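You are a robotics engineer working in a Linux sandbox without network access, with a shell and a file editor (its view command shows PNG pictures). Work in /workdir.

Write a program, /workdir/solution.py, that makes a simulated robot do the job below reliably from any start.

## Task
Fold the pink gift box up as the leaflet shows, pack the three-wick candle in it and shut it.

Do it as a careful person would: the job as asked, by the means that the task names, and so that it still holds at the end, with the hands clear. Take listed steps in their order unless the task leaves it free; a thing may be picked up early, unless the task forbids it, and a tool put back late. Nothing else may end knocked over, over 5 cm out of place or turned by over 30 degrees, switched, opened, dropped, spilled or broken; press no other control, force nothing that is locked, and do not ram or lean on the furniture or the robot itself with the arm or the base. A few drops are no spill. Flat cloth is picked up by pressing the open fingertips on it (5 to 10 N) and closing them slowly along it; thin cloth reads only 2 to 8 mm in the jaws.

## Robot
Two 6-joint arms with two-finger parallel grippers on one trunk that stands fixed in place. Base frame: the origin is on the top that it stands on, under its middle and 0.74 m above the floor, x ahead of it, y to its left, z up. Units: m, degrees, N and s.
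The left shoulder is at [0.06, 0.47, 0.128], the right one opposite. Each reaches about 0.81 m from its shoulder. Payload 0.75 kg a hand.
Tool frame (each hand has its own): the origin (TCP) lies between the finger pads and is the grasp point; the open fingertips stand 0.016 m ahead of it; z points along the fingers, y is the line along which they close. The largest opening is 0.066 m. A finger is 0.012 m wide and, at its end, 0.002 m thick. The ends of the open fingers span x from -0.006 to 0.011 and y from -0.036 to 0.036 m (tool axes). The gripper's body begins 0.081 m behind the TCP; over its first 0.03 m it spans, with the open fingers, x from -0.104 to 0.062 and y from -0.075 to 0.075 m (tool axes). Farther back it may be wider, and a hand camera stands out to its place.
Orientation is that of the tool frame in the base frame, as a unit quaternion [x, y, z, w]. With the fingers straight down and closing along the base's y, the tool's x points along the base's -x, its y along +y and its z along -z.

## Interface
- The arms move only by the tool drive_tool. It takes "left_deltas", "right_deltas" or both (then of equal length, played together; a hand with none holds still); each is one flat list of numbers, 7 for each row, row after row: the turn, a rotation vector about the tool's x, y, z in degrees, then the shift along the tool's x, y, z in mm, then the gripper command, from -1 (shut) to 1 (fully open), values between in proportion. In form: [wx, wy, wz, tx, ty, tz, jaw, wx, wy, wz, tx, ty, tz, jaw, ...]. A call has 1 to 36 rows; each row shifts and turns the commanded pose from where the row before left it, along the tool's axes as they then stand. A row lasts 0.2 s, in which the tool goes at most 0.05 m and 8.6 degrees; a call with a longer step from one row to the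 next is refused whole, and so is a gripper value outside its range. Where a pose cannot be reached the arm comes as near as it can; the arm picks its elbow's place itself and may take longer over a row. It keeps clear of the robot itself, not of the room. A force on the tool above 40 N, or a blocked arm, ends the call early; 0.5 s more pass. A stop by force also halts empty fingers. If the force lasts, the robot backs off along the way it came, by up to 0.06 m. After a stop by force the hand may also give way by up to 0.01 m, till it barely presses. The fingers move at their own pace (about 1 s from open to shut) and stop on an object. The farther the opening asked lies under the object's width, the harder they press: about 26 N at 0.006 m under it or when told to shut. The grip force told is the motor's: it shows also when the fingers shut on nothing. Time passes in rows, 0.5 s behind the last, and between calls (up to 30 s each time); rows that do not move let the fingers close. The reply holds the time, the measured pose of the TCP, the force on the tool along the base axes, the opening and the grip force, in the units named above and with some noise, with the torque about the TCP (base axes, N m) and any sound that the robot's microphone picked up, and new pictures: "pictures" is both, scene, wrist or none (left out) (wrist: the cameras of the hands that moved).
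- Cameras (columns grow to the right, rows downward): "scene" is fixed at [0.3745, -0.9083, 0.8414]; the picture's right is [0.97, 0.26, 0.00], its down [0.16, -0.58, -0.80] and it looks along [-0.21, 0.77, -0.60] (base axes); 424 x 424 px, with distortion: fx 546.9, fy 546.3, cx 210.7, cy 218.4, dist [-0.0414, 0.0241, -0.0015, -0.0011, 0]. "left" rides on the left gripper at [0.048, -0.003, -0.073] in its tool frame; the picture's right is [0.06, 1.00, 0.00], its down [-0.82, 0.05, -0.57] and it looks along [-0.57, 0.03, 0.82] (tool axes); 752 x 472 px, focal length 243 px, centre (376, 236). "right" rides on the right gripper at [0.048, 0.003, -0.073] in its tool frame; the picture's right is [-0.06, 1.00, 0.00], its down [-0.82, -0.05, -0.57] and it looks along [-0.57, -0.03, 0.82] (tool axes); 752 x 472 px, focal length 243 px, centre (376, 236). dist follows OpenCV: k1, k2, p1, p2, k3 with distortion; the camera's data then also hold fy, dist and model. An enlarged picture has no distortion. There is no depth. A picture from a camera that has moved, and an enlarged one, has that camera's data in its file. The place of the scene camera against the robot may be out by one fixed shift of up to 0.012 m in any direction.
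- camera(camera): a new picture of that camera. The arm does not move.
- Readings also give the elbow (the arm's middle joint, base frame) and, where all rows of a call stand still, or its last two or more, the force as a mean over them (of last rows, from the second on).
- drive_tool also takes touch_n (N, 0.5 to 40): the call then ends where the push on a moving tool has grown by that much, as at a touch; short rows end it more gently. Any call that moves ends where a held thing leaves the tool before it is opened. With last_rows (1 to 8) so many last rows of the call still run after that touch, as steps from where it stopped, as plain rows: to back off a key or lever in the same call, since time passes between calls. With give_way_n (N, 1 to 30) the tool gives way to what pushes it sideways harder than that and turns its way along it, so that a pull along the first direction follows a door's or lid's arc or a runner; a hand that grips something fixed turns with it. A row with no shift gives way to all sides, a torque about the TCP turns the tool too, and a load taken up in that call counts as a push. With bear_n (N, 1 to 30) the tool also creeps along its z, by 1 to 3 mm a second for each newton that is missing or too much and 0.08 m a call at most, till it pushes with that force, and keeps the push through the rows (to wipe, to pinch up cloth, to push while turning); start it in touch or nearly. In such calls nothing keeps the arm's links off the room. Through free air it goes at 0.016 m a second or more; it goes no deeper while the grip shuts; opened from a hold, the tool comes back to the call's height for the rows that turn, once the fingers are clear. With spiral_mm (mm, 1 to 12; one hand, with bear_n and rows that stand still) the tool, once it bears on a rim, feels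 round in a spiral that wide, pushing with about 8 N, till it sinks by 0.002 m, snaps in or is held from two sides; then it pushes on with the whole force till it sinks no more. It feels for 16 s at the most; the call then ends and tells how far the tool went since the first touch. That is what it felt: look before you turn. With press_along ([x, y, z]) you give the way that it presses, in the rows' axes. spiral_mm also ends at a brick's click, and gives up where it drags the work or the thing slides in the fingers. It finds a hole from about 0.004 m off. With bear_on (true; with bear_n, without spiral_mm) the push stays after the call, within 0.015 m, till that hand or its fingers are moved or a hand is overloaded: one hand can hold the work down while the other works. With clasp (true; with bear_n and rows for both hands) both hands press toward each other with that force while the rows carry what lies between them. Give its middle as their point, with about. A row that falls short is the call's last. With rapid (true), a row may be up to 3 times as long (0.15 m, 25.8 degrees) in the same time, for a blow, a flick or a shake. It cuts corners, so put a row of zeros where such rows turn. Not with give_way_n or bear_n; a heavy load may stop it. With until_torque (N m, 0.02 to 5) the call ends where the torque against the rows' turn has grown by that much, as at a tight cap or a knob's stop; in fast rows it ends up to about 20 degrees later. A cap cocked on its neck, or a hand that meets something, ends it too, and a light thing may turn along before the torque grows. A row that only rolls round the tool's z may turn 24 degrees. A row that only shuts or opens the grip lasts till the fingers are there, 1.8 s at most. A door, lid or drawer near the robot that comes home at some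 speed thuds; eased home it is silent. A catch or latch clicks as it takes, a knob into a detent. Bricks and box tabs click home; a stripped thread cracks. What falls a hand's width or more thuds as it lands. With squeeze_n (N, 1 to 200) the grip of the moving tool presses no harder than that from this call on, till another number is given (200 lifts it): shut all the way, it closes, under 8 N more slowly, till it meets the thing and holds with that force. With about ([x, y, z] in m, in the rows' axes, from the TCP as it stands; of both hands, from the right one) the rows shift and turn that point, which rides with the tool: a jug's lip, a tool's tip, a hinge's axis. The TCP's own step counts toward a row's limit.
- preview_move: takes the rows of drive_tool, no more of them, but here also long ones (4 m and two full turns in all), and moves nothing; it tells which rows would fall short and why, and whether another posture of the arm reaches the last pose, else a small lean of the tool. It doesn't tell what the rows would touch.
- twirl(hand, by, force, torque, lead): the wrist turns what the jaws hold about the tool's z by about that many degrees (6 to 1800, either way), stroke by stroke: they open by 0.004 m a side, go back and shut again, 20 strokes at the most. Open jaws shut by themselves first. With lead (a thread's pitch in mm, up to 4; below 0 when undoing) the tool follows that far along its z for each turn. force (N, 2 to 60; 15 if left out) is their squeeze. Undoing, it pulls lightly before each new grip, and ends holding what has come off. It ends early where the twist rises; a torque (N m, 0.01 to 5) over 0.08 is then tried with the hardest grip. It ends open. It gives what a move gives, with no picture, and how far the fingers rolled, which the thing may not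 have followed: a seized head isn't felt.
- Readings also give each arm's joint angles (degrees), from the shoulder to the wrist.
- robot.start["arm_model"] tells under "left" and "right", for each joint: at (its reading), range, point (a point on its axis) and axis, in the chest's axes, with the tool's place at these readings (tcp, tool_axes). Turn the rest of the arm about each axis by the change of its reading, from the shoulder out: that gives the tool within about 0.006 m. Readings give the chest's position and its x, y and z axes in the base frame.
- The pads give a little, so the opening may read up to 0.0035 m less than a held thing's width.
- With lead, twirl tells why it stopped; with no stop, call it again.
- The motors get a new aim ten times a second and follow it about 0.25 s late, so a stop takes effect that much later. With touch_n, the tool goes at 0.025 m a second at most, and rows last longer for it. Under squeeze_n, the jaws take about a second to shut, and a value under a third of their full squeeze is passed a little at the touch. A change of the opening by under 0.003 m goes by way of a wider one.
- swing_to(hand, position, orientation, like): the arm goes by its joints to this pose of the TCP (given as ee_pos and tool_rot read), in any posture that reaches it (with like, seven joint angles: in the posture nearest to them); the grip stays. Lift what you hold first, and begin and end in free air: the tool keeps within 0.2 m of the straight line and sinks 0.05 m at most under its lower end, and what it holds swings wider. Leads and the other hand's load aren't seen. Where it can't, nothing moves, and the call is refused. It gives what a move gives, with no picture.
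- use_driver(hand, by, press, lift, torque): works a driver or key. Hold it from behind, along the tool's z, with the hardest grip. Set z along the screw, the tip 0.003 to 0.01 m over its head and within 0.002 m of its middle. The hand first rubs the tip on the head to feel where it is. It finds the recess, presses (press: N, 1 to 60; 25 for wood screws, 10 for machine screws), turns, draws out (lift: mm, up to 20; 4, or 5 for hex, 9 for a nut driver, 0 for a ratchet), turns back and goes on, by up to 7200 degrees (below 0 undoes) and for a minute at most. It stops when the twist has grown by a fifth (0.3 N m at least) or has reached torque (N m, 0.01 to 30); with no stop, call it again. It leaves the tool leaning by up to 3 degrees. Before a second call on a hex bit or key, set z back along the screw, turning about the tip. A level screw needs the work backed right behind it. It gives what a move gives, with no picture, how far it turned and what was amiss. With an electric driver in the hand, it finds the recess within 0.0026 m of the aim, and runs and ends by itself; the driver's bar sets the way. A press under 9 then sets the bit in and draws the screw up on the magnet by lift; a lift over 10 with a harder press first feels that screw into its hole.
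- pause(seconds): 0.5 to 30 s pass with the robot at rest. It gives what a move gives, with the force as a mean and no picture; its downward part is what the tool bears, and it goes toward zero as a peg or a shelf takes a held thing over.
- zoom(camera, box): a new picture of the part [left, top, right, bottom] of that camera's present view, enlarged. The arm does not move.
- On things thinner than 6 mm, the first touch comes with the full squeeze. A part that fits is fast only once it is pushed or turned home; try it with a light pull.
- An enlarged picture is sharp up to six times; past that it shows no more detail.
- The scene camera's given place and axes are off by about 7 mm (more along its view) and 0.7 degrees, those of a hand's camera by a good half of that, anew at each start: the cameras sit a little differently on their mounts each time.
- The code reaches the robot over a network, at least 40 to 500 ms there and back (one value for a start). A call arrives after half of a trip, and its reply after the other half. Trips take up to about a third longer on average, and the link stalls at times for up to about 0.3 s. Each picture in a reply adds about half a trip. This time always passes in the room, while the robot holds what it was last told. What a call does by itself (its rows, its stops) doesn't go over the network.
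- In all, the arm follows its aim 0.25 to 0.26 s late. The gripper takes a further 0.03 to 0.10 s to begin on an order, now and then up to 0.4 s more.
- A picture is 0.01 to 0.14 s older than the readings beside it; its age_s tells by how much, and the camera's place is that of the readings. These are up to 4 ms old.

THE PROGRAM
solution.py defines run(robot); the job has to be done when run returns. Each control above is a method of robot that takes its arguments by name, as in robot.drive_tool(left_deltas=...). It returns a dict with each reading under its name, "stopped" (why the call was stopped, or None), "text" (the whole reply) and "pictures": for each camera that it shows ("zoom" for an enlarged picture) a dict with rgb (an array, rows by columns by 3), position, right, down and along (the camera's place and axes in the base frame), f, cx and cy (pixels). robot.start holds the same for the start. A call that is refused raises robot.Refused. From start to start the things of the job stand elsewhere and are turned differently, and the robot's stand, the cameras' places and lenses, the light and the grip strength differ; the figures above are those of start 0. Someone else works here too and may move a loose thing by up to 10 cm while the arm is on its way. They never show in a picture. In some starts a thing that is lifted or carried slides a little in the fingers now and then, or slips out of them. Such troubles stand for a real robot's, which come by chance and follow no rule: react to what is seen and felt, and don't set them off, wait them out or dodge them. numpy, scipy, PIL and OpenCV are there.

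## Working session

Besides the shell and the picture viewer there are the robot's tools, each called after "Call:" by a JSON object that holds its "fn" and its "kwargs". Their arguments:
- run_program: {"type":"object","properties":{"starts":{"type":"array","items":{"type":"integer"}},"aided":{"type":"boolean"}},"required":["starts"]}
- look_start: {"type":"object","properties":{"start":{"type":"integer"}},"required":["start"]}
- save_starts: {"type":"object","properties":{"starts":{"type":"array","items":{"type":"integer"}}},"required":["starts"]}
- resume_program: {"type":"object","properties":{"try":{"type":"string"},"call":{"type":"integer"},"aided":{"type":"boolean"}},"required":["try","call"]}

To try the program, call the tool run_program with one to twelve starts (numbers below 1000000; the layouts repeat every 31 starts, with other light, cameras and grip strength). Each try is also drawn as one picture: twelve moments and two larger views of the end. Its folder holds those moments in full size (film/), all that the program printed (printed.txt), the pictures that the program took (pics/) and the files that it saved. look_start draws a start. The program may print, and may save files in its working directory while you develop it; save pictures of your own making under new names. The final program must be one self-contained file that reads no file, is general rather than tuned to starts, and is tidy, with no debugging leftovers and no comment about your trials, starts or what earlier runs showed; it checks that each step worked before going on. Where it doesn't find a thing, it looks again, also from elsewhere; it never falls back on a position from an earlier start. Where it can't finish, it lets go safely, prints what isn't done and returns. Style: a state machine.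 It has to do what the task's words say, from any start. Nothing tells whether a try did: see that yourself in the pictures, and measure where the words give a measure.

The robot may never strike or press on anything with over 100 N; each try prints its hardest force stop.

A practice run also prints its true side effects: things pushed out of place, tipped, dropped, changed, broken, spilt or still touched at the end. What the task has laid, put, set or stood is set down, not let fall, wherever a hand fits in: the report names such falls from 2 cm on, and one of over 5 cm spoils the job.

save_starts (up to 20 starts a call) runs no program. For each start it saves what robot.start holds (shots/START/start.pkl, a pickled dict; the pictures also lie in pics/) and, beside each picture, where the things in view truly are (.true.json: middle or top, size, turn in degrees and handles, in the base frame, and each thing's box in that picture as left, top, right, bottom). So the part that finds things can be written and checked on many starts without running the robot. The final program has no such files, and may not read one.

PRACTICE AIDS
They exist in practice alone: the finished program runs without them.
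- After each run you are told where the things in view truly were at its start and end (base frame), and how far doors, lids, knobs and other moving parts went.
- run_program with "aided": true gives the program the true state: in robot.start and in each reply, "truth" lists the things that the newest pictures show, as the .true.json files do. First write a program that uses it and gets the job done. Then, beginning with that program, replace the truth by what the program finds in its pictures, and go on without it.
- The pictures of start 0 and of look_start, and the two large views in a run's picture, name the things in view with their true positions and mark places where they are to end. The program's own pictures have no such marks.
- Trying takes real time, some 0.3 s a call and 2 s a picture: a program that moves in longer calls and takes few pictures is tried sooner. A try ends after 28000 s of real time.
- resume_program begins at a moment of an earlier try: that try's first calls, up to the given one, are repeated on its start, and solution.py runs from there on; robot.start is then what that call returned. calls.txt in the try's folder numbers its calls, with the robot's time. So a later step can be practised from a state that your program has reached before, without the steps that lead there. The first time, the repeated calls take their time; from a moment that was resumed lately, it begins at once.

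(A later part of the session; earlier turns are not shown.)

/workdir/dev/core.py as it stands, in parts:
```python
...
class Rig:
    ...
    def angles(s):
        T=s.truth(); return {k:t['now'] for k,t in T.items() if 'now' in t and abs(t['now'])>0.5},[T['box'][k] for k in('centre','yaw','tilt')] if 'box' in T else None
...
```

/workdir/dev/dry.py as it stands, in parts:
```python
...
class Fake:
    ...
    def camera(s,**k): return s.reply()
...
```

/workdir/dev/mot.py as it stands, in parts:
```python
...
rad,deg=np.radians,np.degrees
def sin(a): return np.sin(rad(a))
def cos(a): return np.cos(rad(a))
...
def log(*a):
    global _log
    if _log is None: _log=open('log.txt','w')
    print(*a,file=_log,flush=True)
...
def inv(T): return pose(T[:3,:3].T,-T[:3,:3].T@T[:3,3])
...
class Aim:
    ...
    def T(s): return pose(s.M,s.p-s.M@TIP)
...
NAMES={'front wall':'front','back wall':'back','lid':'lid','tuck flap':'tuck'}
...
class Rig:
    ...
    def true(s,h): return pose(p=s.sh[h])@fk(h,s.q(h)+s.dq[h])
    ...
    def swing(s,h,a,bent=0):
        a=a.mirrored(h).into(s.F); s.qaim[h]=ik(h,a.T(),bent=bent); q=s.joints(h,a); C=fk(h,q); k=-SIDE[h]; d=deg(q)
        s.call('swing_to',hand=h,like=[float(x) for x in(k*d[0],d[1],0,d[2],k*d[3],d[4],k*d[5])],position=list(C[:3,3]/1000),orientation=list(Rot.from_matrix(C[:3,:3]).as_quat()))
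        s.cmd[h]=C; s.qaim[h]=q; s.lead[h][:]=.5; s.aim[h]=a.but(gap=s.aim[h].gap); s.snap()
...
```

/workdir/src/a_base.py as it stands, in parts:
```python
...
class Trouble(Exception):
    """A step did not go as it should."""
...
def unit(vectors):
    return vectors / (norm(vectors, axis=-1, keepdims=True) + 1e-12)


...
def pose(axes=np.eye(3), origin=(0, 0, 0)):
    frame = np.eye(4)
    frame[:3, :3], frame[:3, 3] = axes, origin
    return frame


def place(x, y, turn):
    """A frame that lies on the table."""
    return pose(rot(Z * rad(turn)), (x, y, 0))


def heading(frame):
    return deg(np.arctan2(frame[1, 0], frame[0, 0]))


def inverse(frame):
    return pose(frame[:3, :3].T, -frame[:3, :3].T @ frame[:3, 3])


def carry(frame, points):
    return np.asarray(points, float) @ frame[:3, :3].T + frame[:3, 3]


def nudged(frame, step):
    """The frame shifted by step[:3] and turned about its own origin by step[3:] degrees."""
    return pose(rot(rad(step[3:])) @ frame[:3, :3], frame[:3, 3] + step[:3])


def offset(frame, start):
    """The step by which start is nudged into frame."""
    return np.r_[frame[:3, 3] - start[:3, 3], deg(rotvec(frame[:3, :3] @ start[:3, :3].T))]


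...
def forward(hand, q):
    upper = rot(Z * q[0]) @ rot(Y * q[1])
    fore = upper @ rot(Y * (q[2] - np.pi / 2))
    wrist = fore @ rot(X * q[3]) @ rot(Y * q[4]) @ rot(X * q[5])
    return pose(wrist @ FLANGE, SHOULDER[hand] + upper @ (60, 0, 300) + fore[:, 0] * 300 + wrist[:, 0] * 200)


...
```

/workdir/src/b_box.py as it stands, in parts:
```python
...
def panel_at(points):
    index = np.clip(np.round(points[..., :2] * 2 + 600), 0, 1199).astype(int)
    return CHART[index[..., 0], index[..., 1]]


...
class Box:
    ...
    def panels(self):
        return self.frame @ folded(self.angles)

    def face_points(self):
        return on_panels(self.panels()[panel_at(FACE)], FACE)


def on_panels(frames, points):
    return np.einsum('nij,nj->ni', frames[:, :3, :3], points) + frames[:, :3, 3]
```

```bash
cd /workdir/src; cat > c_vision.py <<'E'
# ------------------------------------------------------------------------------------------------------ vision

def ramp(value, low, high):
    return np.clip((value - low) / (high - low), 0, 1)


def given_camera(picture):
    left, _, right = np.linalg.svd(np.column_stack([picture['right'], picture['down'], picture['along']]))
    return pose(left @ right, np.array(picture['position']) * 1000)


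class View:
    """A picture, sorted by colour, with its camera's place and how far that may be off (mm, degrees)."""

    def __init__(self, picture, camera, slack):
        self.camera, self.slack = camera, np.repeat(slack, 3)
        self.focal, self.centre = picture['f'], vec(picture['cx'], picture['cy']) - .5
        self.rgb = cv2.GaussianBlur(picture['rgb'].astype('f4'), (0, 0), .6) + 4
        red, green, blue = np.log(self.rgb).transpose(2, 0, 1)
        magenta, lit = red + blue - 2 * green, ramp(self.rgb[..., 0], 45, 65)
        self.pink = ramp(magenta, .1, .22) * ramp(red - green, .08, .16) * ramp(blue - green, -.35, -.25) * lit
        self.wood = ramp(-magenta, .04, .12) * ramp(green - blue, .2, .3) * ramp(red - green, .03, .1) * lit

    def project(self, points):
        """Picture positions of points; far outside the picture for those behind the camera."""
        local = carry(inverse(self.camera), points)
        depth = local[..., 2:]
        return np.where(depth > 10, local[..., :2] / np.maximum(depth, 10) * self.focal + self.centre, -999)

    def read(self, layer, spots):
        """The layer's values at a table of picture positions."""
        return cv2.remap(layer, spots.astype('f4'), None, cv2.INTER_LINEAR)

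    def across(self, points, along, outward):
        """For points on an edge: picture position, the edge's normal there, and pixels along it for a mm's shift."""
        spots = self.project(points)
        normal = unit(self.project(points + .1 * along) - spots) @ [[0, -1], [1, 0]]
        normal *= np.sign(((self.project(points + .1 * outward) - spots) * normal).sum(1))[:, None]
        local = carry(inverse(self.camera), points)
        gain = np.c_[normal, -(normal * local[:, :2]).sum(1) / local[:, 2]] * self.focal / local[:, 2:]
        return spots, normal, gain @ self.camera[:3, :3].T

    def edges(self, inside, spots, normal, reach):
        """How far along each normal a patch of the layer inside ends in an edge, and how plain that edge is."""
        steps = np.arange(-reach - 3, reach + 3.1, .5)
        lines = spots[:, None] + normal[:, None] * steps[:, None]
        colour, patch = self.read(self.rgb, lines), self.read(inside, lines)
        slope = norm(colour[:, 7:-3] - colour[:, 3:-7], axis=2)
        before, here, after = slope[:, :-2], slope[:, 1:-1], slope[:, 2:]
        plain = (ramp(here / (norm(colour[:, 2:-10], axis=2) + 1), .03, .14) * patch[:, 2:-10]
                 * (.7 + .3 * ramp(patch[:, 2:-10] - patch[:, 9:-3], 0, .5))
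                 * (here >= np.maximum(before, after)) * (colour[:, 12:, 0] > 3))
        best = np.arange(len(spots)), (plain * np.exp(-(steps[6:-6] / reach) ** 2 / 2)).argmax(1)
        shift = (after - before)[best] / (8 * here - 4 * before - 4 * after + 1e-3)[best]
        return steps[6:-6][best[1]] + np.clip(shift, -.25, .25), plain[best]


def seen_rims(box, view):
    """The points of the box's rims that the view should show: place, panel, and what View.across tells of them."""
    frames = box.panels()
    eye = np.einsum('kji,kj->ki', frames[:, :3, :3], view.camera[:3, 3] - frames[:, :3, 3])
    fold = vec(180, *(box.angles[name] for name in CREASES))[RIM_CREASE]
    facing = unit(eye[RIM_PANEL] - RIM - 1.5 * Z)[:, 2]
    mitre = -np.sign(facing) * 1.5 * np.tan(rad(np.clip(fold, -100, 100)) / 2) * (RIM_CREASE > 0)
    flat = RIM + RIM_NORMAL * mitre[:, None] + np.outer(1.5 + 1.5 * np.sign(facing), Z)
    points = on_panels(frames[RIM_PANEL], flat)
    spots = view.project(points)
    index = np.flatnonzero((abs(fold) > 35) & (abs(facing) > .12) & (spots > 4).all(1)
                           & (spots < np.array(view.pink.shape[::-1]) - 5).all(1))
    local = (points[index] - frames[:, None, :3, 3]) @ frames[:, :3, :3]
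    ray = eye[:, None] - local
    share = (1.5 - local[..., 2]) / np.where(ray[..., 2] == 0, 1e-9, ray[..., 2])
    hidden = (share > 0) & (share < 1) & (panel_at(local + ray * share[..., None]) == np.arange(len(NAMES))[:, None])
    index = index[~hidden.any(0)]
    axes = frames[RIM_PANEL[index], :3, :3]
    outward = np.einsum('nij,nj->ni', axes, RIM_NORMAL[index])
    return points[index], RIM_PANEL[index], *view.across(points[index], np.cross(axes[:, :, 2], outward), outward)


def align(box, views, frame_slack, angle_slack, reaches):
    """Shifts the box, its creases and the cameras, each within its slack, until the rims lie on the edges seen.

    Gives the box, the number of rim points that fit, and the weight matrix of what the edges told.
    """
    slack = np.r_[frame_slack, [angle_slack.get(name, 1e-3) for name in CREASES], *(view.slack for view in views)]
    first = 6 + len(CREASES)
    total, told, fitting = np.zeros(len(slack)), np.zeros((len(slack),) * 2), 0
    for reach in reaches:
        rows, misses, weights = [np.zeros((0, len(slack)))], [[]], [[]]
        frames = box.panels()[1:]
        axes, pivots = np.einsum('kij,kj->ki', frames[:, :3, :3], CREASE_AXIS[1:]), on_panels(frames, CREASE_POINT[1:])
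        for k, view in enumerate(views):
            points, panel, spots, normal, gain = seen_rims(box, view)
            if not len(points):
                continue
            miss, plain = view.edges(view.pink, spots, normal, reach)
            row = np.zeros((len(points), len(slack)))
            row[:, :6] = np.c_[gain, rad(np.cross(points - box.frame[:3, 3], gain))]
            row[:, 6:first] = rad((np.cross(points[:, None] - pivots, gain[:, None]) * axes).sum(2)) * TURNED_BY[panel]
            row[:, first + 6 * k:first + 6 * k + 6] = -np.c_[gain, rad(np.cross(points - view.camera[:3, 3], gain))]
            spread = np.hypot(.6, .5 * norm(gain, axis=1))
            rows.append(row / spread[:, None])
            misses.append(miss / spread)
            weights.append(plain ** 2 / 4)
        rows, misses, weights = np.vstack(rows), np.concatenate(misses), np.concatenate(weights)
        step = np.zeros(len(slack))
        for width in (reach, reach / 2, reach / 3, reach / 4):
            left = misses - rows @ step
            weighed = rows.T * weights / (1 + (left / max(width, .8)) ** 2)
            told = weighed @ rows
            step = np.linalg.solve(told + np.diag(slack ** -2), weighed @ misses - total / slack ** 2)
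        total += step
        fitting = int(((abs(misses - rows @ step) < 1.2) & (weights > .05)).sum())
        box = Box(nudged(box.frame, step[:6]), {name: box.angles[name] + step[6 + k] for k, name in enumerate(CREASES)})
        for k, view in enumerate(views):
            view.camera = nudged(view.camera, step[first + 6 * k:first + 6 * k + 6])
    return box, fitting, told


def places(xs, ys, turns):
    return np.array([place(0, 0, turn) + pose(np.zeros((3, 3)), (x, y, 0)) * [[1], [1], [1], [0]]
                     for turn in turns for x in xs for y in ys])


def best_place(frames, points, views, layers):
    """Of many frames, the one that puts the points on the highest values of the views' layers, and their mean."""
    scores = []
    for batch in np.array_split(frames, len(frames) // 500 + 1):
        spread = points @ batch[:, :3, :3].transpose(0, 2, 1) + batch[:, None, :3, 3]
        scores.append(sum(view.read(layer, view.project(spread)).mean(1) for view, layer in zip(views, layers)))
    scores = np.concatenate(scores)
    return frames[scores.argmax()], scores.max()


def search_box(box, views, reach, turn):
    """Finds the box, with its creases as they are, within reach and turn of where it is taken to be."""
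    points = Box(np.eye(4), box.angles).face_points()
    layers = [cv2.GaussianBlur(view.pink - view.wood, (0, 0), 2) for view in views]
    frame = box.frame
    for span, step, angle, angle_step, every in ((reach, 16, turn, 8, 4), (16, 4, 8, 2, 2)):
        around = np.arange(-(span // step), span // step + 1) * step
        turns = heading(frame) + np.arange(-(angle // angle_step), angle // angle_step + 1) * angle_step
        frame, _ = best_place(places(frame[0, 3] + around, frame[1, 3] + around, turns), points[::every], views, layers)
    return Box(frame, box.angles)


def finger_rims():
    """Points on the outline of the open fingers' ends as the hand's camera sees it, the way it runs, and outward."""
    upper, lower = vec(9.28, 33, 15.38), vec(-.17, 32.37, 13.82)
    samples = [[vector * (1, sign, 1) for vector in (start + way * t, way, outward)]
               for sign in (1, -1)
               for start, way, outward, ts in ((upper, vec(.208, .414, -1), X, np.linspace(3, 24, 12)),
                                               (upper, lower - upper, vec(0, -1, 0), np.linspace(.25, .75, 6)),
                                               (lower, vec(-.335, .085, -1), -Y, np.linspace(3, 45, 14)))
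               for t in ts]
    return np.array(samples).transpose(1, 0, 2)


def true_mount(pictures, given):
    """Where a hand's camera sits in the tool frame, from the open fingers in its pictures."""
    view = View({**pictures[0], 'rgb': np.quantile([picture['rgb'] for picture in pictures], .8, axis=0)}, given, (0, 0))
    points, along, outward = finger_rims()
    light = np.log(view.rgb.mean(2))
    dark = ramp(-light, -np.log(110), -np.log(80))
    spots, normal, _ = view.across(points, along, outward)
    shifts = np.mgrid[-28:29:2, -28:29:2].reshape(2, -1).T[:, None]
    contrast = view.read(light, spots + shifts + 4 * normal) - view.read(light, spots + shifts - 4 * normal)
    targets, plain = spots + shifts[np.clip(contrast, 0, .6).sum(1).argmax()], 1
    step = np.zeros(6)

    def misses(step):
        view.camera = nudged(given, step)
        return np.r_[((view.project(points) - targets) * normal).sum(1) * plain * 2, step / (3, 3, 3, .3, .3, .3)]

    for reach in (8, 5, 3, 2, 0):
        step = least_squares(misses, step, loss='soft_l1').x
        view.camera = nudged(given, step)
        if reach:
            spots, normal, _ = view.across(points, along, outward)
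            miss, plain = view.edges(dark, spots, normal, reach)
            targets = spots + normal * miss[:, None]
    if np.mean((abs(miss) < .7) & (plain > .5)) < .7:
        raise Trouble("the fingers are not plain in the hand's camera")
    return view.camera


E
cat > /tmp/t1.py <<'E'
for f in('a_base','b_box','c_vision'): exec(open(f'/workdir/src/{f}.py').read())
import pickle,time
np.set_printoptions(precision=2,suppress=True,linewidth=170)
ALL={}
for i in(1,7,29):
    box,D=pickle.load(open(f'/workdir/runs/019_start{i}/e9.pkl','rb')); F=place(box['centre'][0]*1000,box['centre'][1]*1000,box['yaw']-90); obs=[]; mounts={}
    for h in HANDS:
        P=[d for d in D if d['pic'] and d['h']==h]
        for d in P: d['pic']['rgb']=cv2.imdecode(d['pic']['rgb'],1)
        Ms=[inverse(d['T'])@given_camera(d['pic']) for d in P]; print('given sd',np.std([offset(M,Ms[0]) for M in Ms],0))
        for a in(0,5): M=true_mount([d['pic'] for d in P[a:a+5]],Ms[0]); print(i,h,offset(M,Ms[0]))
        mounts[h]=M
        for d,M0 in zip(P,Ms):
            t=time.time(); v=View(d['pic'],d['T']@M,(25,5)); B=search_box(Box(F,FLAT),[v],60,16); c0=v.camera
            B,n,told=align(B,[v],[1e-3]*6,{},(20,14,10,7,5,3,2,2)); Zc=inverse(B.frame)@v.camera
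            Rr=np.kron(np.eye(2),B.frame[:3,:3]); I=Rr.T@told[-6:,-6:]@Rr
            if '-v' in __import__('sys').argv: print(n,offset(F@Zc,c0),np.sqrt(np.diag(np.linalg.inv(I+1e-6*np.eye(6)))),round(time.time()-t,1))
            obs.append((h,d['q'],Zc,I,n,d['c'],d['T']))
    ALL[i]=(F,mounts,obs)
pickle.dump(ALL,open('/tmp/obs.pkl','wb'))
E
time python3 /tmp/t1.py -v | head -60
```

```text
given sd [0.48 0.27 0.23 0.07 0.06 0.06]
1 left [-2.5   1.65 -0.09  0.04  0.61 -0.45]
1 left [-2.47  1.69 -0.1   0.05  0.6  -0.44]
189 [ 2.82  0.28  1.03 -1.29  2.36  2.32] [1.2  1.02 1.25 0.24 0.32 0.08] 0.2
337 [ 0.26  0.88 -1.53 -1.49  2.17  2.35] [0.67 0.45 0.91 0.11 0.16 0.1 ] 0.2
254 [ 3.6   4.16 -0.73 -0.2   2.7   2.27] [0.39 0.56 0.27 0.1  0.11 0.07] 0.3
200 [ 4.75  1.37  2.11 -0.39  2.56  2.95] [1.11 0.9  0.79 0.17 0.13 0.19] 0.4
261 [ 2.17  3.81 -2.99 -0.53  2.75  2.68] [0.58 0.43 0.46 0.12 0.15 0.08] 0.4
309 [ 1.    1.17 -1.28 -1.14  2.41  2.5 ] [0.56 0.36 0.54 0.11 0.14 0.09] 0.2
214 [ 3.64  2.17  0.54 -0.17  2.82  2.  ] [0.75 0.91 0.52 0.16 0.2  0.08] 0.2
159 [ 6.98  1.87  2.24 -1.24  3.23  2.55] [3.14 1.37 2.93 0.45 1.26 0.11] 0.2
171 [ 2.91  1.68  0.6  -1.24  2.61  2.46] [1.05 0.99 1.22 0.27 0.39 0.07] 0.2
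345 [ 1.69  2.42 -3.82 -1.21  2.91  2.21] [0.56 0.38 0.56 0.11 0.12 0.07] 0.2
314 [ 5.06  8.76 -5.11  0.27  2.34  2.52] [0.45 0.43 0.3  0.09 0.09 0.07] 0.2
287 [ 2.02  5.54 -4.45 -0.45  2.73  2.52] [0.56 0.46 0.44 0.1  0.14 0.06] 0.2
327 [ 3.21  6.16 -5.25 -0.47  3.04  2.32] [0.45 0.42 0.4  0.1  0.1  0.06] 0.2
269 [ 6.09  2.8   2.27 -0.18  2.86  2.25] [0.52 0.5  0.39 0.11 0.12 0.07] 0.4
130 [ 2.4   0.22  1.81 -0.82  1.58  2.46] [2.89 1.68 0.56 0.49 0.85 0.15] 0.3
306 [ 2.78  4.6  -1.84 -0.4   2.83  2.44] [0.39 0.42 0.26 0.09 0.09 0.07] 0.5
given sd [0.18 0.16 0.18 0.05 0.07 0.06]
1 right [-3.29  2.85 -1.88 -0.03  0.14 -0.19]
1 right [-3.28  2.75 -1.86 -0.05  0.14 -0.24]
182 [-10.05  10.84  -6.15   2.96  -4.15   2.98] [0.88 0.8  0.57 0.27 0.3  0.16] 0.2
128 [-11.44  12.97  -3.62   3.54  -4.55   2.25] [0.66 0.68 1.03 0.22 0.3  0.11] 0.2
209 [-8.52  9.63 -2.61  1.63 -5.46  1.54] [0.52 0.49 0.56 0.14 0.12 0.11] 0.2
218 [-11.06  13.33   1.47   2.31  -5.09   2.25] [0.9  0.86 0.69 0.18 0.26 0.09] 0.2
216 [-9.11 11.42 -4.06  2.11 -4.96  2.35] [0.62 0.74 0.83 0.2  0.15 0.09] 0.2
261 [-10.36   8.86  -4.41   2.27  -5.23   1.57] [0.67 0.51 0.76 0.15 0.17 0.09] 0.2
146 [-13.7    6.73 -10.38  -0.34  -5.56   0.97] [1.19 1.19 0.91 0.3  0.42 0.09] 0.2
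113 [-11.39   6.64  -9.66   1.47  -4.57   1.45] [4.64 2.97 1.35 0.93 1.67 0.12] 0.2
173 [-11.45  10.85  -4.56   1.99  -5.     1.83] [1.02 1.09 0.8  0.28 0.19 0.18] 0.2
93 [ 0.47 26.44  3.46  0.63 -0.3   0.71] [7.37 8.98 4.32 1.69 2.2  1.3 ] 0.2
295 [-8.   11.57 -3.55  2.76 -5.08  1.93] [0.67 0.48 0.52 0.13 0.14 0.09] 0.4
260 [-9.44 12.46 -5.22  3.35 -3.66  3.32] [0.74 0.52 0.54 0.14 0.18 0.09] 0.3
233 [-12.08   8.27 -11.28   0.7   -5.57   0.58] [0.85 0.58 0.5  0.15 0.21 0.08] 0.4
206 [-8.79  9.48 -5.59  1.25 -5.2   2.36] [0.65 0.56 0.76 0.18 0.19 0.08] 0.2
78 [ 3.56  9.21 -9.95  2.17 -0.32  1.94] [1.64 1.81 2.08 0.54 0.57 0.27] 0.2
184 [-10.19   1.28 -13.68   3.61  -5.37   2.09] [1.16 0.4  0.5  0.11 0.27 0.13] 0.2
given sd [0.4  0.36 0.22 0.06 0.07 0.06]
7 left [4.11 6.16 2.32 0.   0.04 2.16]
7 left [ 3.93 -4.5   2.98 -0.4  -0.13 -1.97]
276 [ 0.05  9.45  3.98 -0.87 -1.41 -3.53] [0.74 0.48 0.78 0.14 0.15 0.08] 0.3
148 [-1.73  9.11  0.92  1.26 -1.46 -3.24] [1.5  2.78 3.08 0.37 0.44 0.15] 0.2
99 [-1.6   7.13  6.25 -0.67 -0.03 -3.86] [3.69 2.07 6.1  0.77 1.41 0.24] 0.2
156 [-1.48  6.24  7.39  0.31  0.4  -3.94] [4.57 1.39 2.27 0.35 1.3  0.08] 0.2
314 [ 8.46  6.46  7.1  -1.47  0.95 -3.68] [0.45 0.78 0.46 0.14 0.1  0.06] 0.2
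272 [ 6.48  8.09  3.53 -0.95 -1.53 -3.62] [0.94 0.56 0.91 0.11 0.13 0.16] 0.2
340 [ 9.41  3.91  6.28 -0.78  0.59 -3.86] [0.53 0.62 0.65 0.12 0.15 0.09] 0.3
300 [10.58 -0.98  6.43 -0.3   1.14 -3.87] [0.5  0.81 0.86 0.16 0.11 0.09] 0.2
0 [-29.88  99.38   0.     0.    -0.    24.  ] [1000. 1000. 1000. 1000. 1000. 1000.] 0.2
156 [ 1.18  4.07  9.11  0.01  0.7  -3.91] [3.59 2.17 0.6  0.58 0.95 0.16] 0.2
220 [ 4.58 -1.94  9.23  0.88 -1.02 -3.65] [1.   1.09 0.91 0.14 0.11 0.21] 0.2
177 [-1.15  7.3   7.69 -0.13 -0.06 -3.97] [1.   0.5  0.8  0.14 0.36 0.08] 0.2
266 [ 6.98  3.48  8.87  1.49 -1.97 -3.06] [0.43 0.47 0.59 0.12 0.11 0.08] 0.2
189 [-0.88 10.85  1.34  1.3  -1.53 -3.57] [1.6  1.05 1.5  0.29 0.28 0.21] 0.2
100 [ 2.84  5.92  7.86  1.54 -0.3  -3.59] [1.08 1.62 3.02 0.58 0.37 0.18] 0.2
68 [-1.21  6.69  7.83 -0.11  0.29 -4.08] [23.58  2.77  7.92  1.26  8.63  0.32] 0.2
given sd [0.17 0.22 0.16 0.04 0.05 0.06]
7 right [3.76 5.09 0.35 0.57 0.11 2.22]
7 right [3.75 5.1  0.37 0.57 0.11 2.23]Exception ignored on flushing sys.stdout:
BrokenPipeError: [Errno 32] Broken pipe

real	0m29.858s
user	0m26.051s
sys	0m0.812s
```

```bash
cd /workdir/src; python3 - <<'E'
s=open('c_vision.py').read()
a=s.index('def true_mount')
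s=s[:a]+'''def true_mount(pictures, given):
    """Where a hand's camera sits in the tool frame, from the open fingers in its pictures."""
    bright = np.quantile([picture['rgb'] for picture in pictures], .8, axis=0)
    view = View({**pictures[0], 'rgb': bright}, given, (0, 0))
    light = np.log(view.rgb.mean(2))
    dark = ramp(cv2.dilate(light, np.ones((13, 13))) - light, .15, .35)
    points, along, outward = finger_rims()
    normal = view.across(points, along, outward)[1]
    shifts = np.mgrid[-12:13, -12:13, -12:13].reshape(3, -1).T
    spots = view.project(points - shifts[:, None])
    contrast = view.read(light, spots + 2.5 * normal) - view.read(light, spots - 2.5 * normal)
    step = np.r_[shifts[np.clip(contrast, 0, .6).sum(1).argmax()], 0., 0, 0]

    def misses(step):
        view.camera = nudged(given, step)
        return np.r_[((view.project(points) - targets) * normal).sum(1) * plain * 2, step / (3, 3, 3, .3, .3, .3)]

    for reach in (6, 4, 3, 2):
        view.camera = nudged(given, step)
        spots, normal, _ = view.across(points, along, outward)
        miss, plain = view.edges(dark, spots, normal, reach)
        targets = spots + normal * miss[:, None]
        step = least_squares(misses, step, loss='soft_l1').x
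    if np.mean((abs(miss) < .7) & (plain > .5)) < .8:
        raise Trouble("the fingers are not plain in the hand's camera")
    return nudged(given, step)


'''
open('c_vision.py','w').write(s)
E
python3 /tmp/t1.py
cat > /tmp/t2.py <<'E'
for f in('a_base','b_box','c_vision'): exec(open(f'/workdir/src/{f}.py').read())
import pickle
np.set_printoptions(precision=2,suppress=True,linewidth=170)
ALL=pickle.load(open('/tmp/obs.pkl','rb'))
def grav(h,q):
    T=forward(h,q); w=T[:3,3]-200*T[:3,2]; up=rot(Z*q[0])@rot(Y*q[1]); e=SHOULDER[h]+up@(60,0,300); hd=vec(np.cos(q[0]),np.sin(q[0]),0); c=T[:3,3]-100*T[:3,2]
    a4=unit(w-e); a5=rot(Z*q[0])@rot(Y*(q[1]+q[2]-np.pi/2))@rot(X*q[3])@Y; ay=np.cross(Z,hd)
    t=lambda p,o,a:np.cross(p-o,-Z)@a/300
    return vec(0,t(c,SHOULDER[h],ay)*.9+t((e+w)/2,SHOULDER[h],ay)*.8+t(e,SHOULDER[h],ay)*.5,t(c,e,ay)*.9+t((e+w)/2,e,ay)*.8,t(c,w,a4),t(c,w,a5),0)
for name,sg,sl,sb in(('offsets',0,0,0),('+grav',1,0,0),('+lash',0,1,0),('+base',0,0,1),('+grav+lash',1,1,0),('all',1,1,1)):
  print('==',name)
  for i,(F,mounts,obs) in ALL.items():
    obs=[o for o in obs if o[4]>140]; W=[np.linalg.cholesky(np.linalg.inv(np.linalg.inv(o[3])+np.diag([.5,.5,.5,.12,.12,.12])**2)).T for o in obs]
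    sig=np.r_[np.tile(np.r_[[3]*6,.5,.5,.5,.25,.25,.25,[sg+1e-4]*6,[sl*.3+1e-4]*6,[3*sb+1e-4]*3],2),50,50,5]
    def err(x):
        B=place(F[0,3]+x[-3],F[1,3]+x[-2],heading(F)+x[-1]); out=[]
        for h,q,Zc,I,n,c,T in obs:
            p=x[27*(h==RIGHT):][:27]; lash=np.tanh((c-q-FRICTION.mean(0))/rad(.1))
            out.append(offset(inverse(B)@pose(origin=p[24:27])@forward(h,q+rad(p[:6]+p[12:18]*grav(h,q)+p[18:24]*lash))@nudged(mounts[h],p[6:12]),Zc))
        return np.array(out)
    r=least_squares(lambda y:np.r_[np.concatenate([w@e for w,e in zip(W,err(y*sig))]),y],np.zeros(57),loss='soft_l1'); x=r.x*sig; E=err(x)
    print(i,len(obs),'cost',round(r.cost),'mad',np.median(abs(E),0)*1.48,'box',x[-3:])
    if name in('offsets','all'):
        for k in(0,27): print('   ',x[k:k+6],x[k+6:k+12],*([x[k+12:k+18],x[k+18:k+24],x[k+24:k+27]] if name=='all' else []))
E
time python3 /tmp/t2.py
```

```text
given sd [0.48 0.27 0.23 0.07 0.06 0.06]
1 left [-2.5   1.64 -0.11  0.03  0.62 -0.45]
1 left [-2.47  1.69 -0.07  0.05  0.59 -0.44]
given sd [0.18 0.16 0.18 0.05 0.07 0.06]
1 right [-3.31  2.82 -1.9  -0.05  0.17 -0.2 ]
1 right [-3.28  2.74 -1.86 -0.06  0.14 -0.24]
given sd [0.4  0.36 0.22 0.06 0.07 0.06]
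7 left [ 7.62  0.55 -7.24 -0.28  0.04  0.05]
7 left [ 7.62  0.56 -7.24 -0.28  0.04  0.04]
given sd [0.17 0.22 0.16 0.04 0.05 0.06]
7 right [  7.66   0.24 -10.61   0.5    0.22   0.37]
7 right [  7.68   0.16 -10.63   0.47   0.21   0.35]
given sd [0.26 0.49 0.21 0.05 0.05 0.04]
29 left [ 0.86  2.23 -3.03 -0.08  0.26 -0.06]
29 left [ 0.83  2.2  -3.06 -0.09  0.28 -0.07]
given sd [0.17 0.16 0.16 0.04 0.04 0.05]
29 right [ 1.46  3.68 -0.38  0.24  0.14  0.53]
29 right [ 1.44  3.71 -0.37  0.24  0.15  0.55]
Still running in the background as job /tmp/bash_jobs.1000/ebddfdd11a75 (pid 8655).
```

```bash
kill -- -$(cat /tmp/bash_jobs.1000/ebddfdd11a75/pid); cd /workdir; python3 - <<'E'
s=open('/tmp/t2.py').read()
s=s.replace("r=least_squares(lambda y:np.r_[np.concatenate([w@e for w,e in zip(W,err(y*sig))]),y],np.zeros(57),loss='soft_l1'); x=r.x*sig; E=err(x)",
"""f=lambda y:np.concatenate([w@e for w,e in zip(W,err(y*sig))]); y=np.zeros(57)
    for it in range(3):
        r0=f(y); J=np.array([(f(y+e*1e-3)-r0)*1e3 if s>1e-3 else r0*0 for e,s in zip(np.eye(57),sig)]).T; d=np.zeros(57); w=np.ones(len(r0))
        for k in range(8): d=np.linalg.solve(J.T*w@J+np.eye(57),-J.T*w@r0-y); w=1/(1+((r0+J@d)/2.5)**2)
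        y+=d
    x=y*sig; E=err(x); r=type('r',(),{'cost':(6.25*np.log1p((f(y)/2.5)**2)).sum()+y@y})""").replace("lash=np.tanh((c-q-FRICTION.mean(0))/rad(.1))","lash=np.tanh((c-q-FRICTION.mean(0))/rad(.1)); g=G[id(q)]").replace("p[12:18]*grav(h,q)","p[12:18]*g").replace("    def err(x):","    G={id(o[1]):grav(o[0],o[1]) for o in obs}\n    def err(x):")
open('/tmp/t2.py','w').write(s)
E
time timeout 500 python3 /tmp/t2.py
```

```text
== offsets
1 27 cost 133 mad [0.48 0.58 0.66 0.12 0.14 0.13] box [3.88 1.81 1.53]
    [ 1.84 -0.57  1.05 -2.93 -0.13 -0.89] [-0.57  0.35  0.73  0.09  0.05 -0.07]
    [ 2.64  0.59 -0.67 -3.54 -4.02 -0.42] [-0.47 -0.15  1.2  -0.11 -0.03  0.02]
7 23 cost 97 mad [0.89 0.96 0.97 0.29 0.09 0.08] box [-0.25  1.71  0.15]
    [ 0.21  0.15  0.06 -0.15  0.24  2.09] [-0.18  0.    0.99  0.04 -0.27  0.02]
    [ 0.05 -0.19  0.    1.44 -0.69  4.7 ] [-0.05 -0.02  0.83 -0.12 -0.21  0.04]
29 31 cost 152 mad [1.06 0.69 1.02 0.2  0.21 0.1 ] box [-7.84  1.22  1.2 ]
    [ 1.06 -0.04 -0.09 -1.62  3.76 -0.49] [-0.05  0.34  1.3   0.28 -0.21 -0.08]
    [ 0.99 -0.4   0.49 -0.12 -0.43 -1.58] [-0.71 -0.06  1.16 -0.04 -0.09 -0.02]
== +grav
1 27 cost 130 mad [0.46 0.61 0.46 0.13 0.13 0.12] box [3.88 2.33 1.55]
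7 23 cost 94 mad [0.86 0.88 0.99 0.27 0.12 0.07] box [-0.44  1.9   0.13]
29 31 cost 147 mad [1.12 0.67 1.02 0.2  0.2  0.1 ] box [-8.23  1.21  1.19]
== +lash
1 27 cost 128 mad [0.35 0.65 0.52 0.17 0.1  0.11] box [4.15 1.93 1.57]
7 23 cost 90 mad [0.93 0.86 0.93 0.28 0.08 0.06] box [-0.18  1.51  0.15]
29 31 cost 146 mad [1.07 0.69 0.89 0.18 0.21 0.12] box [-7.87  1.05  1.17]
== +base
1 27 cost 115 mad [0.52 0.74 0.37 0.14 0.14 0.1 ] box [4.12 1.86 1.54]
7 23 cost 86 mad [0.84 0.76 0.91 0.22 0.13 0.04] box [-0.47  1.63  0.16]
29 31 cost 131 mad [1.18 0.66 0.79 0.13 0.21 0.11] box [-8.05  1.37  1.2 ]
== +grav+lash
1 27 cost 126 mad [0.32 0.66 0.48 0.16 0.11 0.12] box [4.12 2.35 1.58]
7 23 cost 87 mad [0.97 0.89 0.96 0.23 0.13 0.07] box [-0.48  1.29  0.11]
29 31 cost 142 mad [1.02 0.71 0.92 0.19 0.19 0.12] box [-8.2   1.13  1.18]
== all
1 27 cost 101 mad [0.41 0.82 0.36 0.13 0.12 0.11] box [3.6  0.49 1.5 ]
    [ 1.83 -1.11  1.1  -2.93 -0.08 -0.9 ] [-0.58  0.3   0.34  0.12  0.06 -0.06] [ 0.    0.14  0.09  0.13 -0.18  0.  ] [ 0.   -0.   -0.01 -0.01 -0.    0.01] [ 0.28 -2.21 -1.29]
    [ 2.39 -0.79  0.21 -3.43 -3.58 -0.54] [-0.52 -0.04  0.26 -0.08 -0.02 -0.01] [ 0.    0.27 -0.38  0.49  0.24  0.  ] [-0.01  0.    0.02 -0.1   0.03 -0.07] [-0.3   2.2  -4.75]
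7 23 cost 75 mad [0.75 0.69 0.67 0.15 0.09 0.05] box [-0.74  1.24  0.13]
    [ 0.16 -0.24 -0.23 -0.12  0.34  2.01] [-0.16 -0.01  0.49  0.04 -0.27  0.02] [ 0.    0.06  0.33 -0.25 -0.44  0.  ] [ 0.04  0.01 -0.02  0.01 -0.06  0.03] [ 0.01 -1.19 -2.11]
    [-0.1  -1.07 -0.01  1.51 -0.54  4.56] [-0.07 -0.04  0.15 -0.09 -0.19  0.04] [ 0.    0.24  0.22 -0.07 -0.28  0.  ] [ 0.05 -0.03  0.03 -0.01  0.05  0.01] [-0.    1.19 -2.42]
29 31 cost 114 mad [0.89 0.75 0.9  0.14 0.21 0.1 ] box [-8.72  1.61  1.2 ]
    [ 1.08 -1.02  0.44 -1.66  4.   -0.57] [-0.3   0.24  0.47  0.26 -0.2  -0.05] [ 0.    0.2  -0.21  0.42  0.12  0.  ] [-0.   -0.03  0.03 -0.    0.06 -0.05] [ 0.17 -1.3  -3.67]
    [ 1.01 -0.95  1.31 -0.08 -0.28 -1.5 ] [-0.71  0.04  0.36 -0.   -0.08 -0.04] [ 0.    0.11 -0.58  0.12 -0.16  0.  ] [-0.02 -0.01 -0.01 -0.03 -0.01  0.01] [-0.14  1.29 -2.51]
real	0m41.223s
user	0m42.689s
sys	0m0.367s
```

```bash
cd /workdir
df -h . | tail -1; du -sh runs; python3 - <<'E'
import json,glob,pickle,cv2,numpy as np
ims=[]
for i in range(31):
    t=json.load(open(glob.glob(f'shots/{i}/pics/*scene.true.json')[0])); t=t if isinstance(t,list) else t.get('things',t)
    if i<31: print(i,[(x['name'][:12],x.get('centre',x.get('top')),x.get('size'),x.get('yaw')) for x in t if 'gift box' not in x['name'] and 'candle' not in x['name'] and 'eaf' in x['name']][:2],end=' ') if i%4==0 else 0
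    if i==0: print([x['name'] for x in t]); print([x for x in t if 'candle' in x['name']])
    s=pickle.load(open(f'shots/{i}/start.pkl','rb'))
    for n in('left',):
        t=json.load(open(glob.glob(f'shots/{i}/pics/*{n}.true.json')[0])); t=t if isinstance(t,list) else t.get('things',t)
        c=[x for x in t if 'candle' in x['name']]
        if c:
            b=[v for k,v in c[0].items() if k in('box','box_px','in_picture')][0]; x,y=(b[0]+b[2])//2,(b[1]+b[3])//2
            ims.append(cv2.resize(cv2.getRectSubPix(s['pictures'][n]['rgb'],(130,130),(float(x),float(y))),(200,200),interpolation=cv2.INTER_CUBIC))
print(len(ims)); ims+=[ims[0]*0]*(-len(ims)%7)
cv2.imwrite('pics/m1.png',np.vstack([np.hstack(ims[i:i+7]) for i in range(0,min(21,len(ims)),7)])[...,::-1])
E
```

```text
/dev/vda        252G  2.3G   79G   3% /
721M	runs
0 [] ['pink gift box', 'three-wick candle', 'pink gift box inside', 'pink gift box left front ear', 'pink gift box front wall', 'pink gift box left outer wall', 'pink gift box left wall top', 'pink gift box left inner wall', 'pink gift box right front ear', 'pink gift box left back ear', 'pink gift box right outer wall', 'pink gift box back wall', 'pink gift box right wall top', 'pink gift box right inner wall', 'pink gift box left lid wing', 'pink gift box lid']
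[{'name': 'three-wick candle', 'centre': [0.165, 0.278, 0.017], 'size': [0.125, 0.052, 0.034], 'yaw': 38.0, 'tilt': 0, 'foot_top_z': [0.0, 0.034], 'box': [245, 187, 273, 206]}]Traceback (most recent call last):
  File "<stdin>", line 12, in <module>
IndexError: list index out of range
```

View /workdir/pics/m1.png

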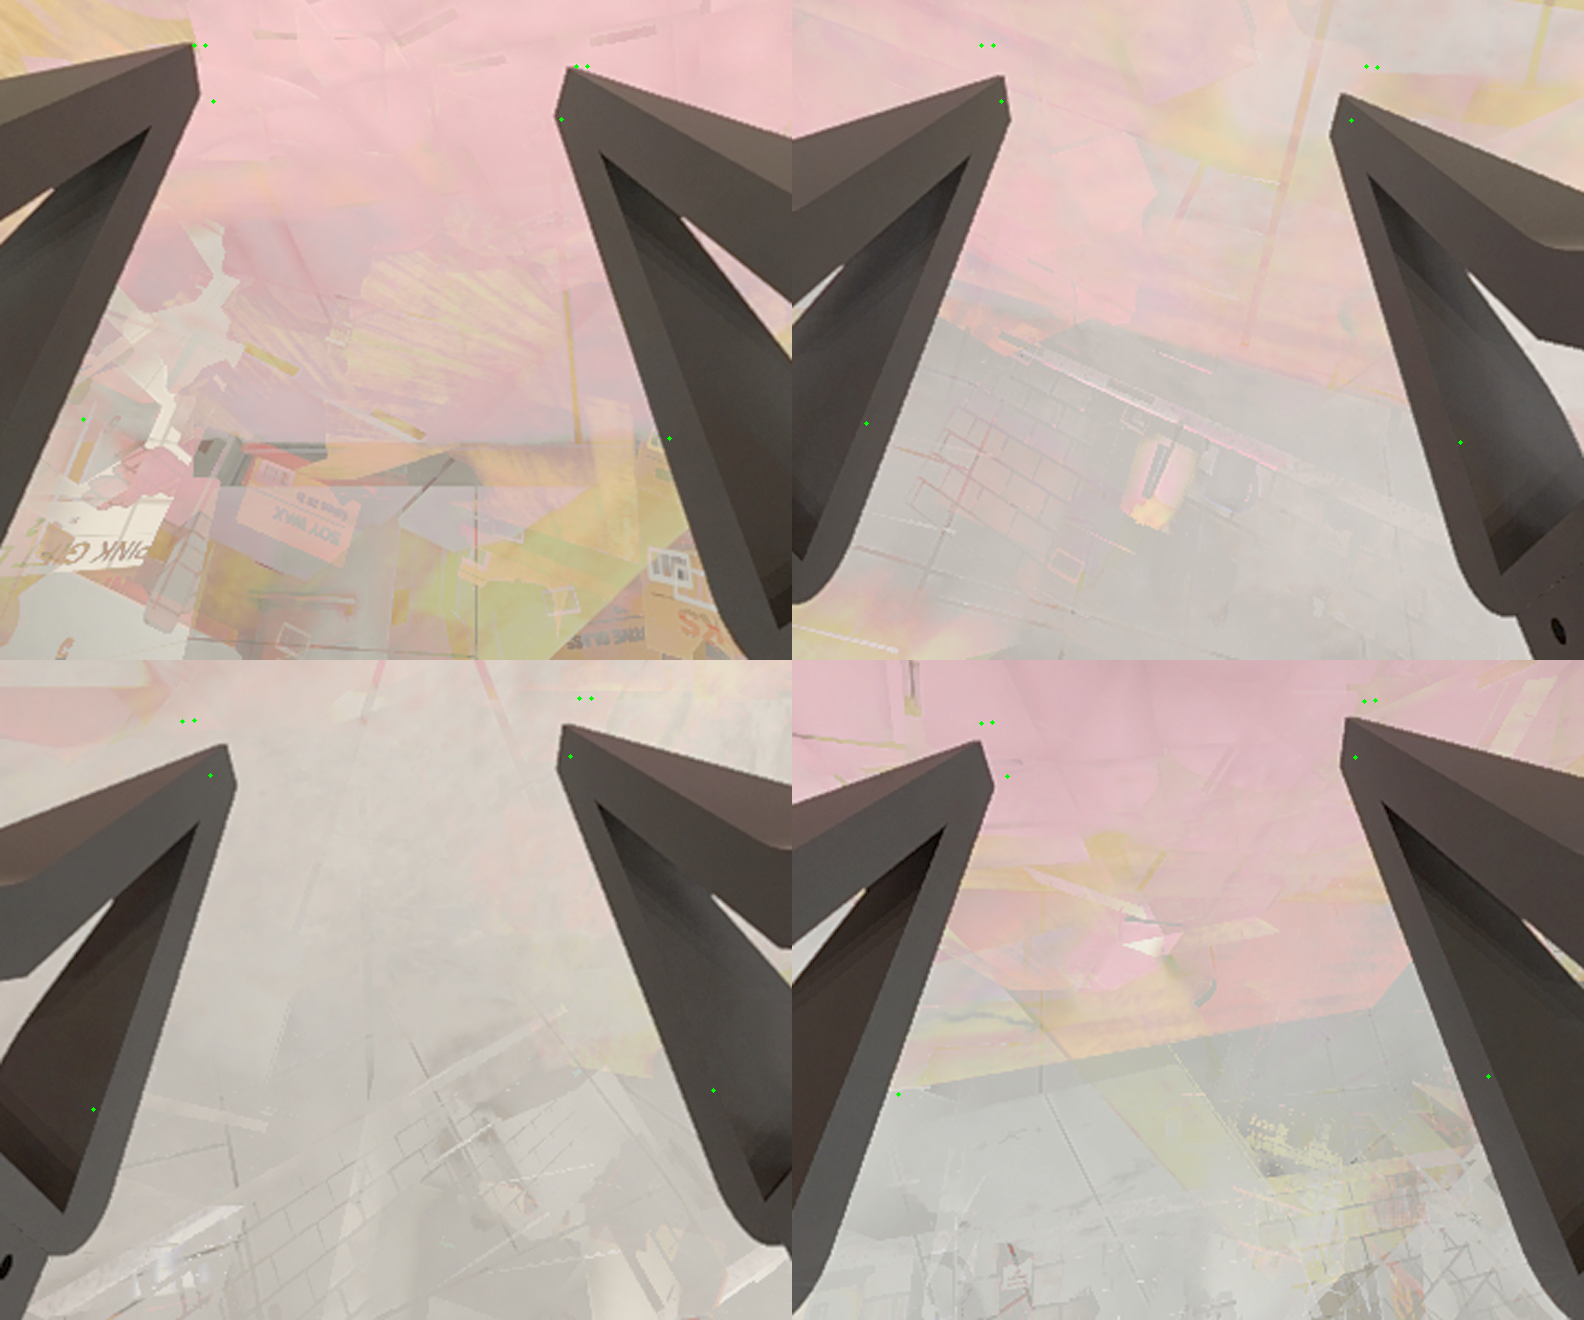

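```bash
cd /workdir; cat > /tmp/t3.py <<'E'
for f in('a_base','b_box','c_vision'): exec(open(f'/workdir/src/{f}.py').read())
import pickle
ims=[]
for i in (1,2,3,4,6,8,9,10,12,14,16,18,19,21,23,24,26,28):
    p=pickle.load(open(f'/workdir/shots/{i}/start.pkl','rb'))['pictures']['scene']; v=View(p,given_camera(p),(0,0))
    G=np.stack([*np.mgrid[-200:400:2.6,-100:500:2.6],np.zeros((231,231))],-1); im=v.read(v.rgb,v.project(G)).clip(0,255).astype('u1')
    px=lambda x,y:(int((y+100)/2.6),int((x+200)/2.6))
    cv2.rectangle(im,px(25-62,235-26),px(25+62,235+26),(0,255,0),1); cv2.putText(im,str(i),(3,12),0,.4,(0,0,255)); ims.append(im)
cv2.imwrite('/workdir/pics/m1.png',np.vstack([np.hstack(ims[i:i+6]) for i in range(0,18,6)])[...,::-1])
E
python3 /tmp/t3.py
```

```text
(no output)
```

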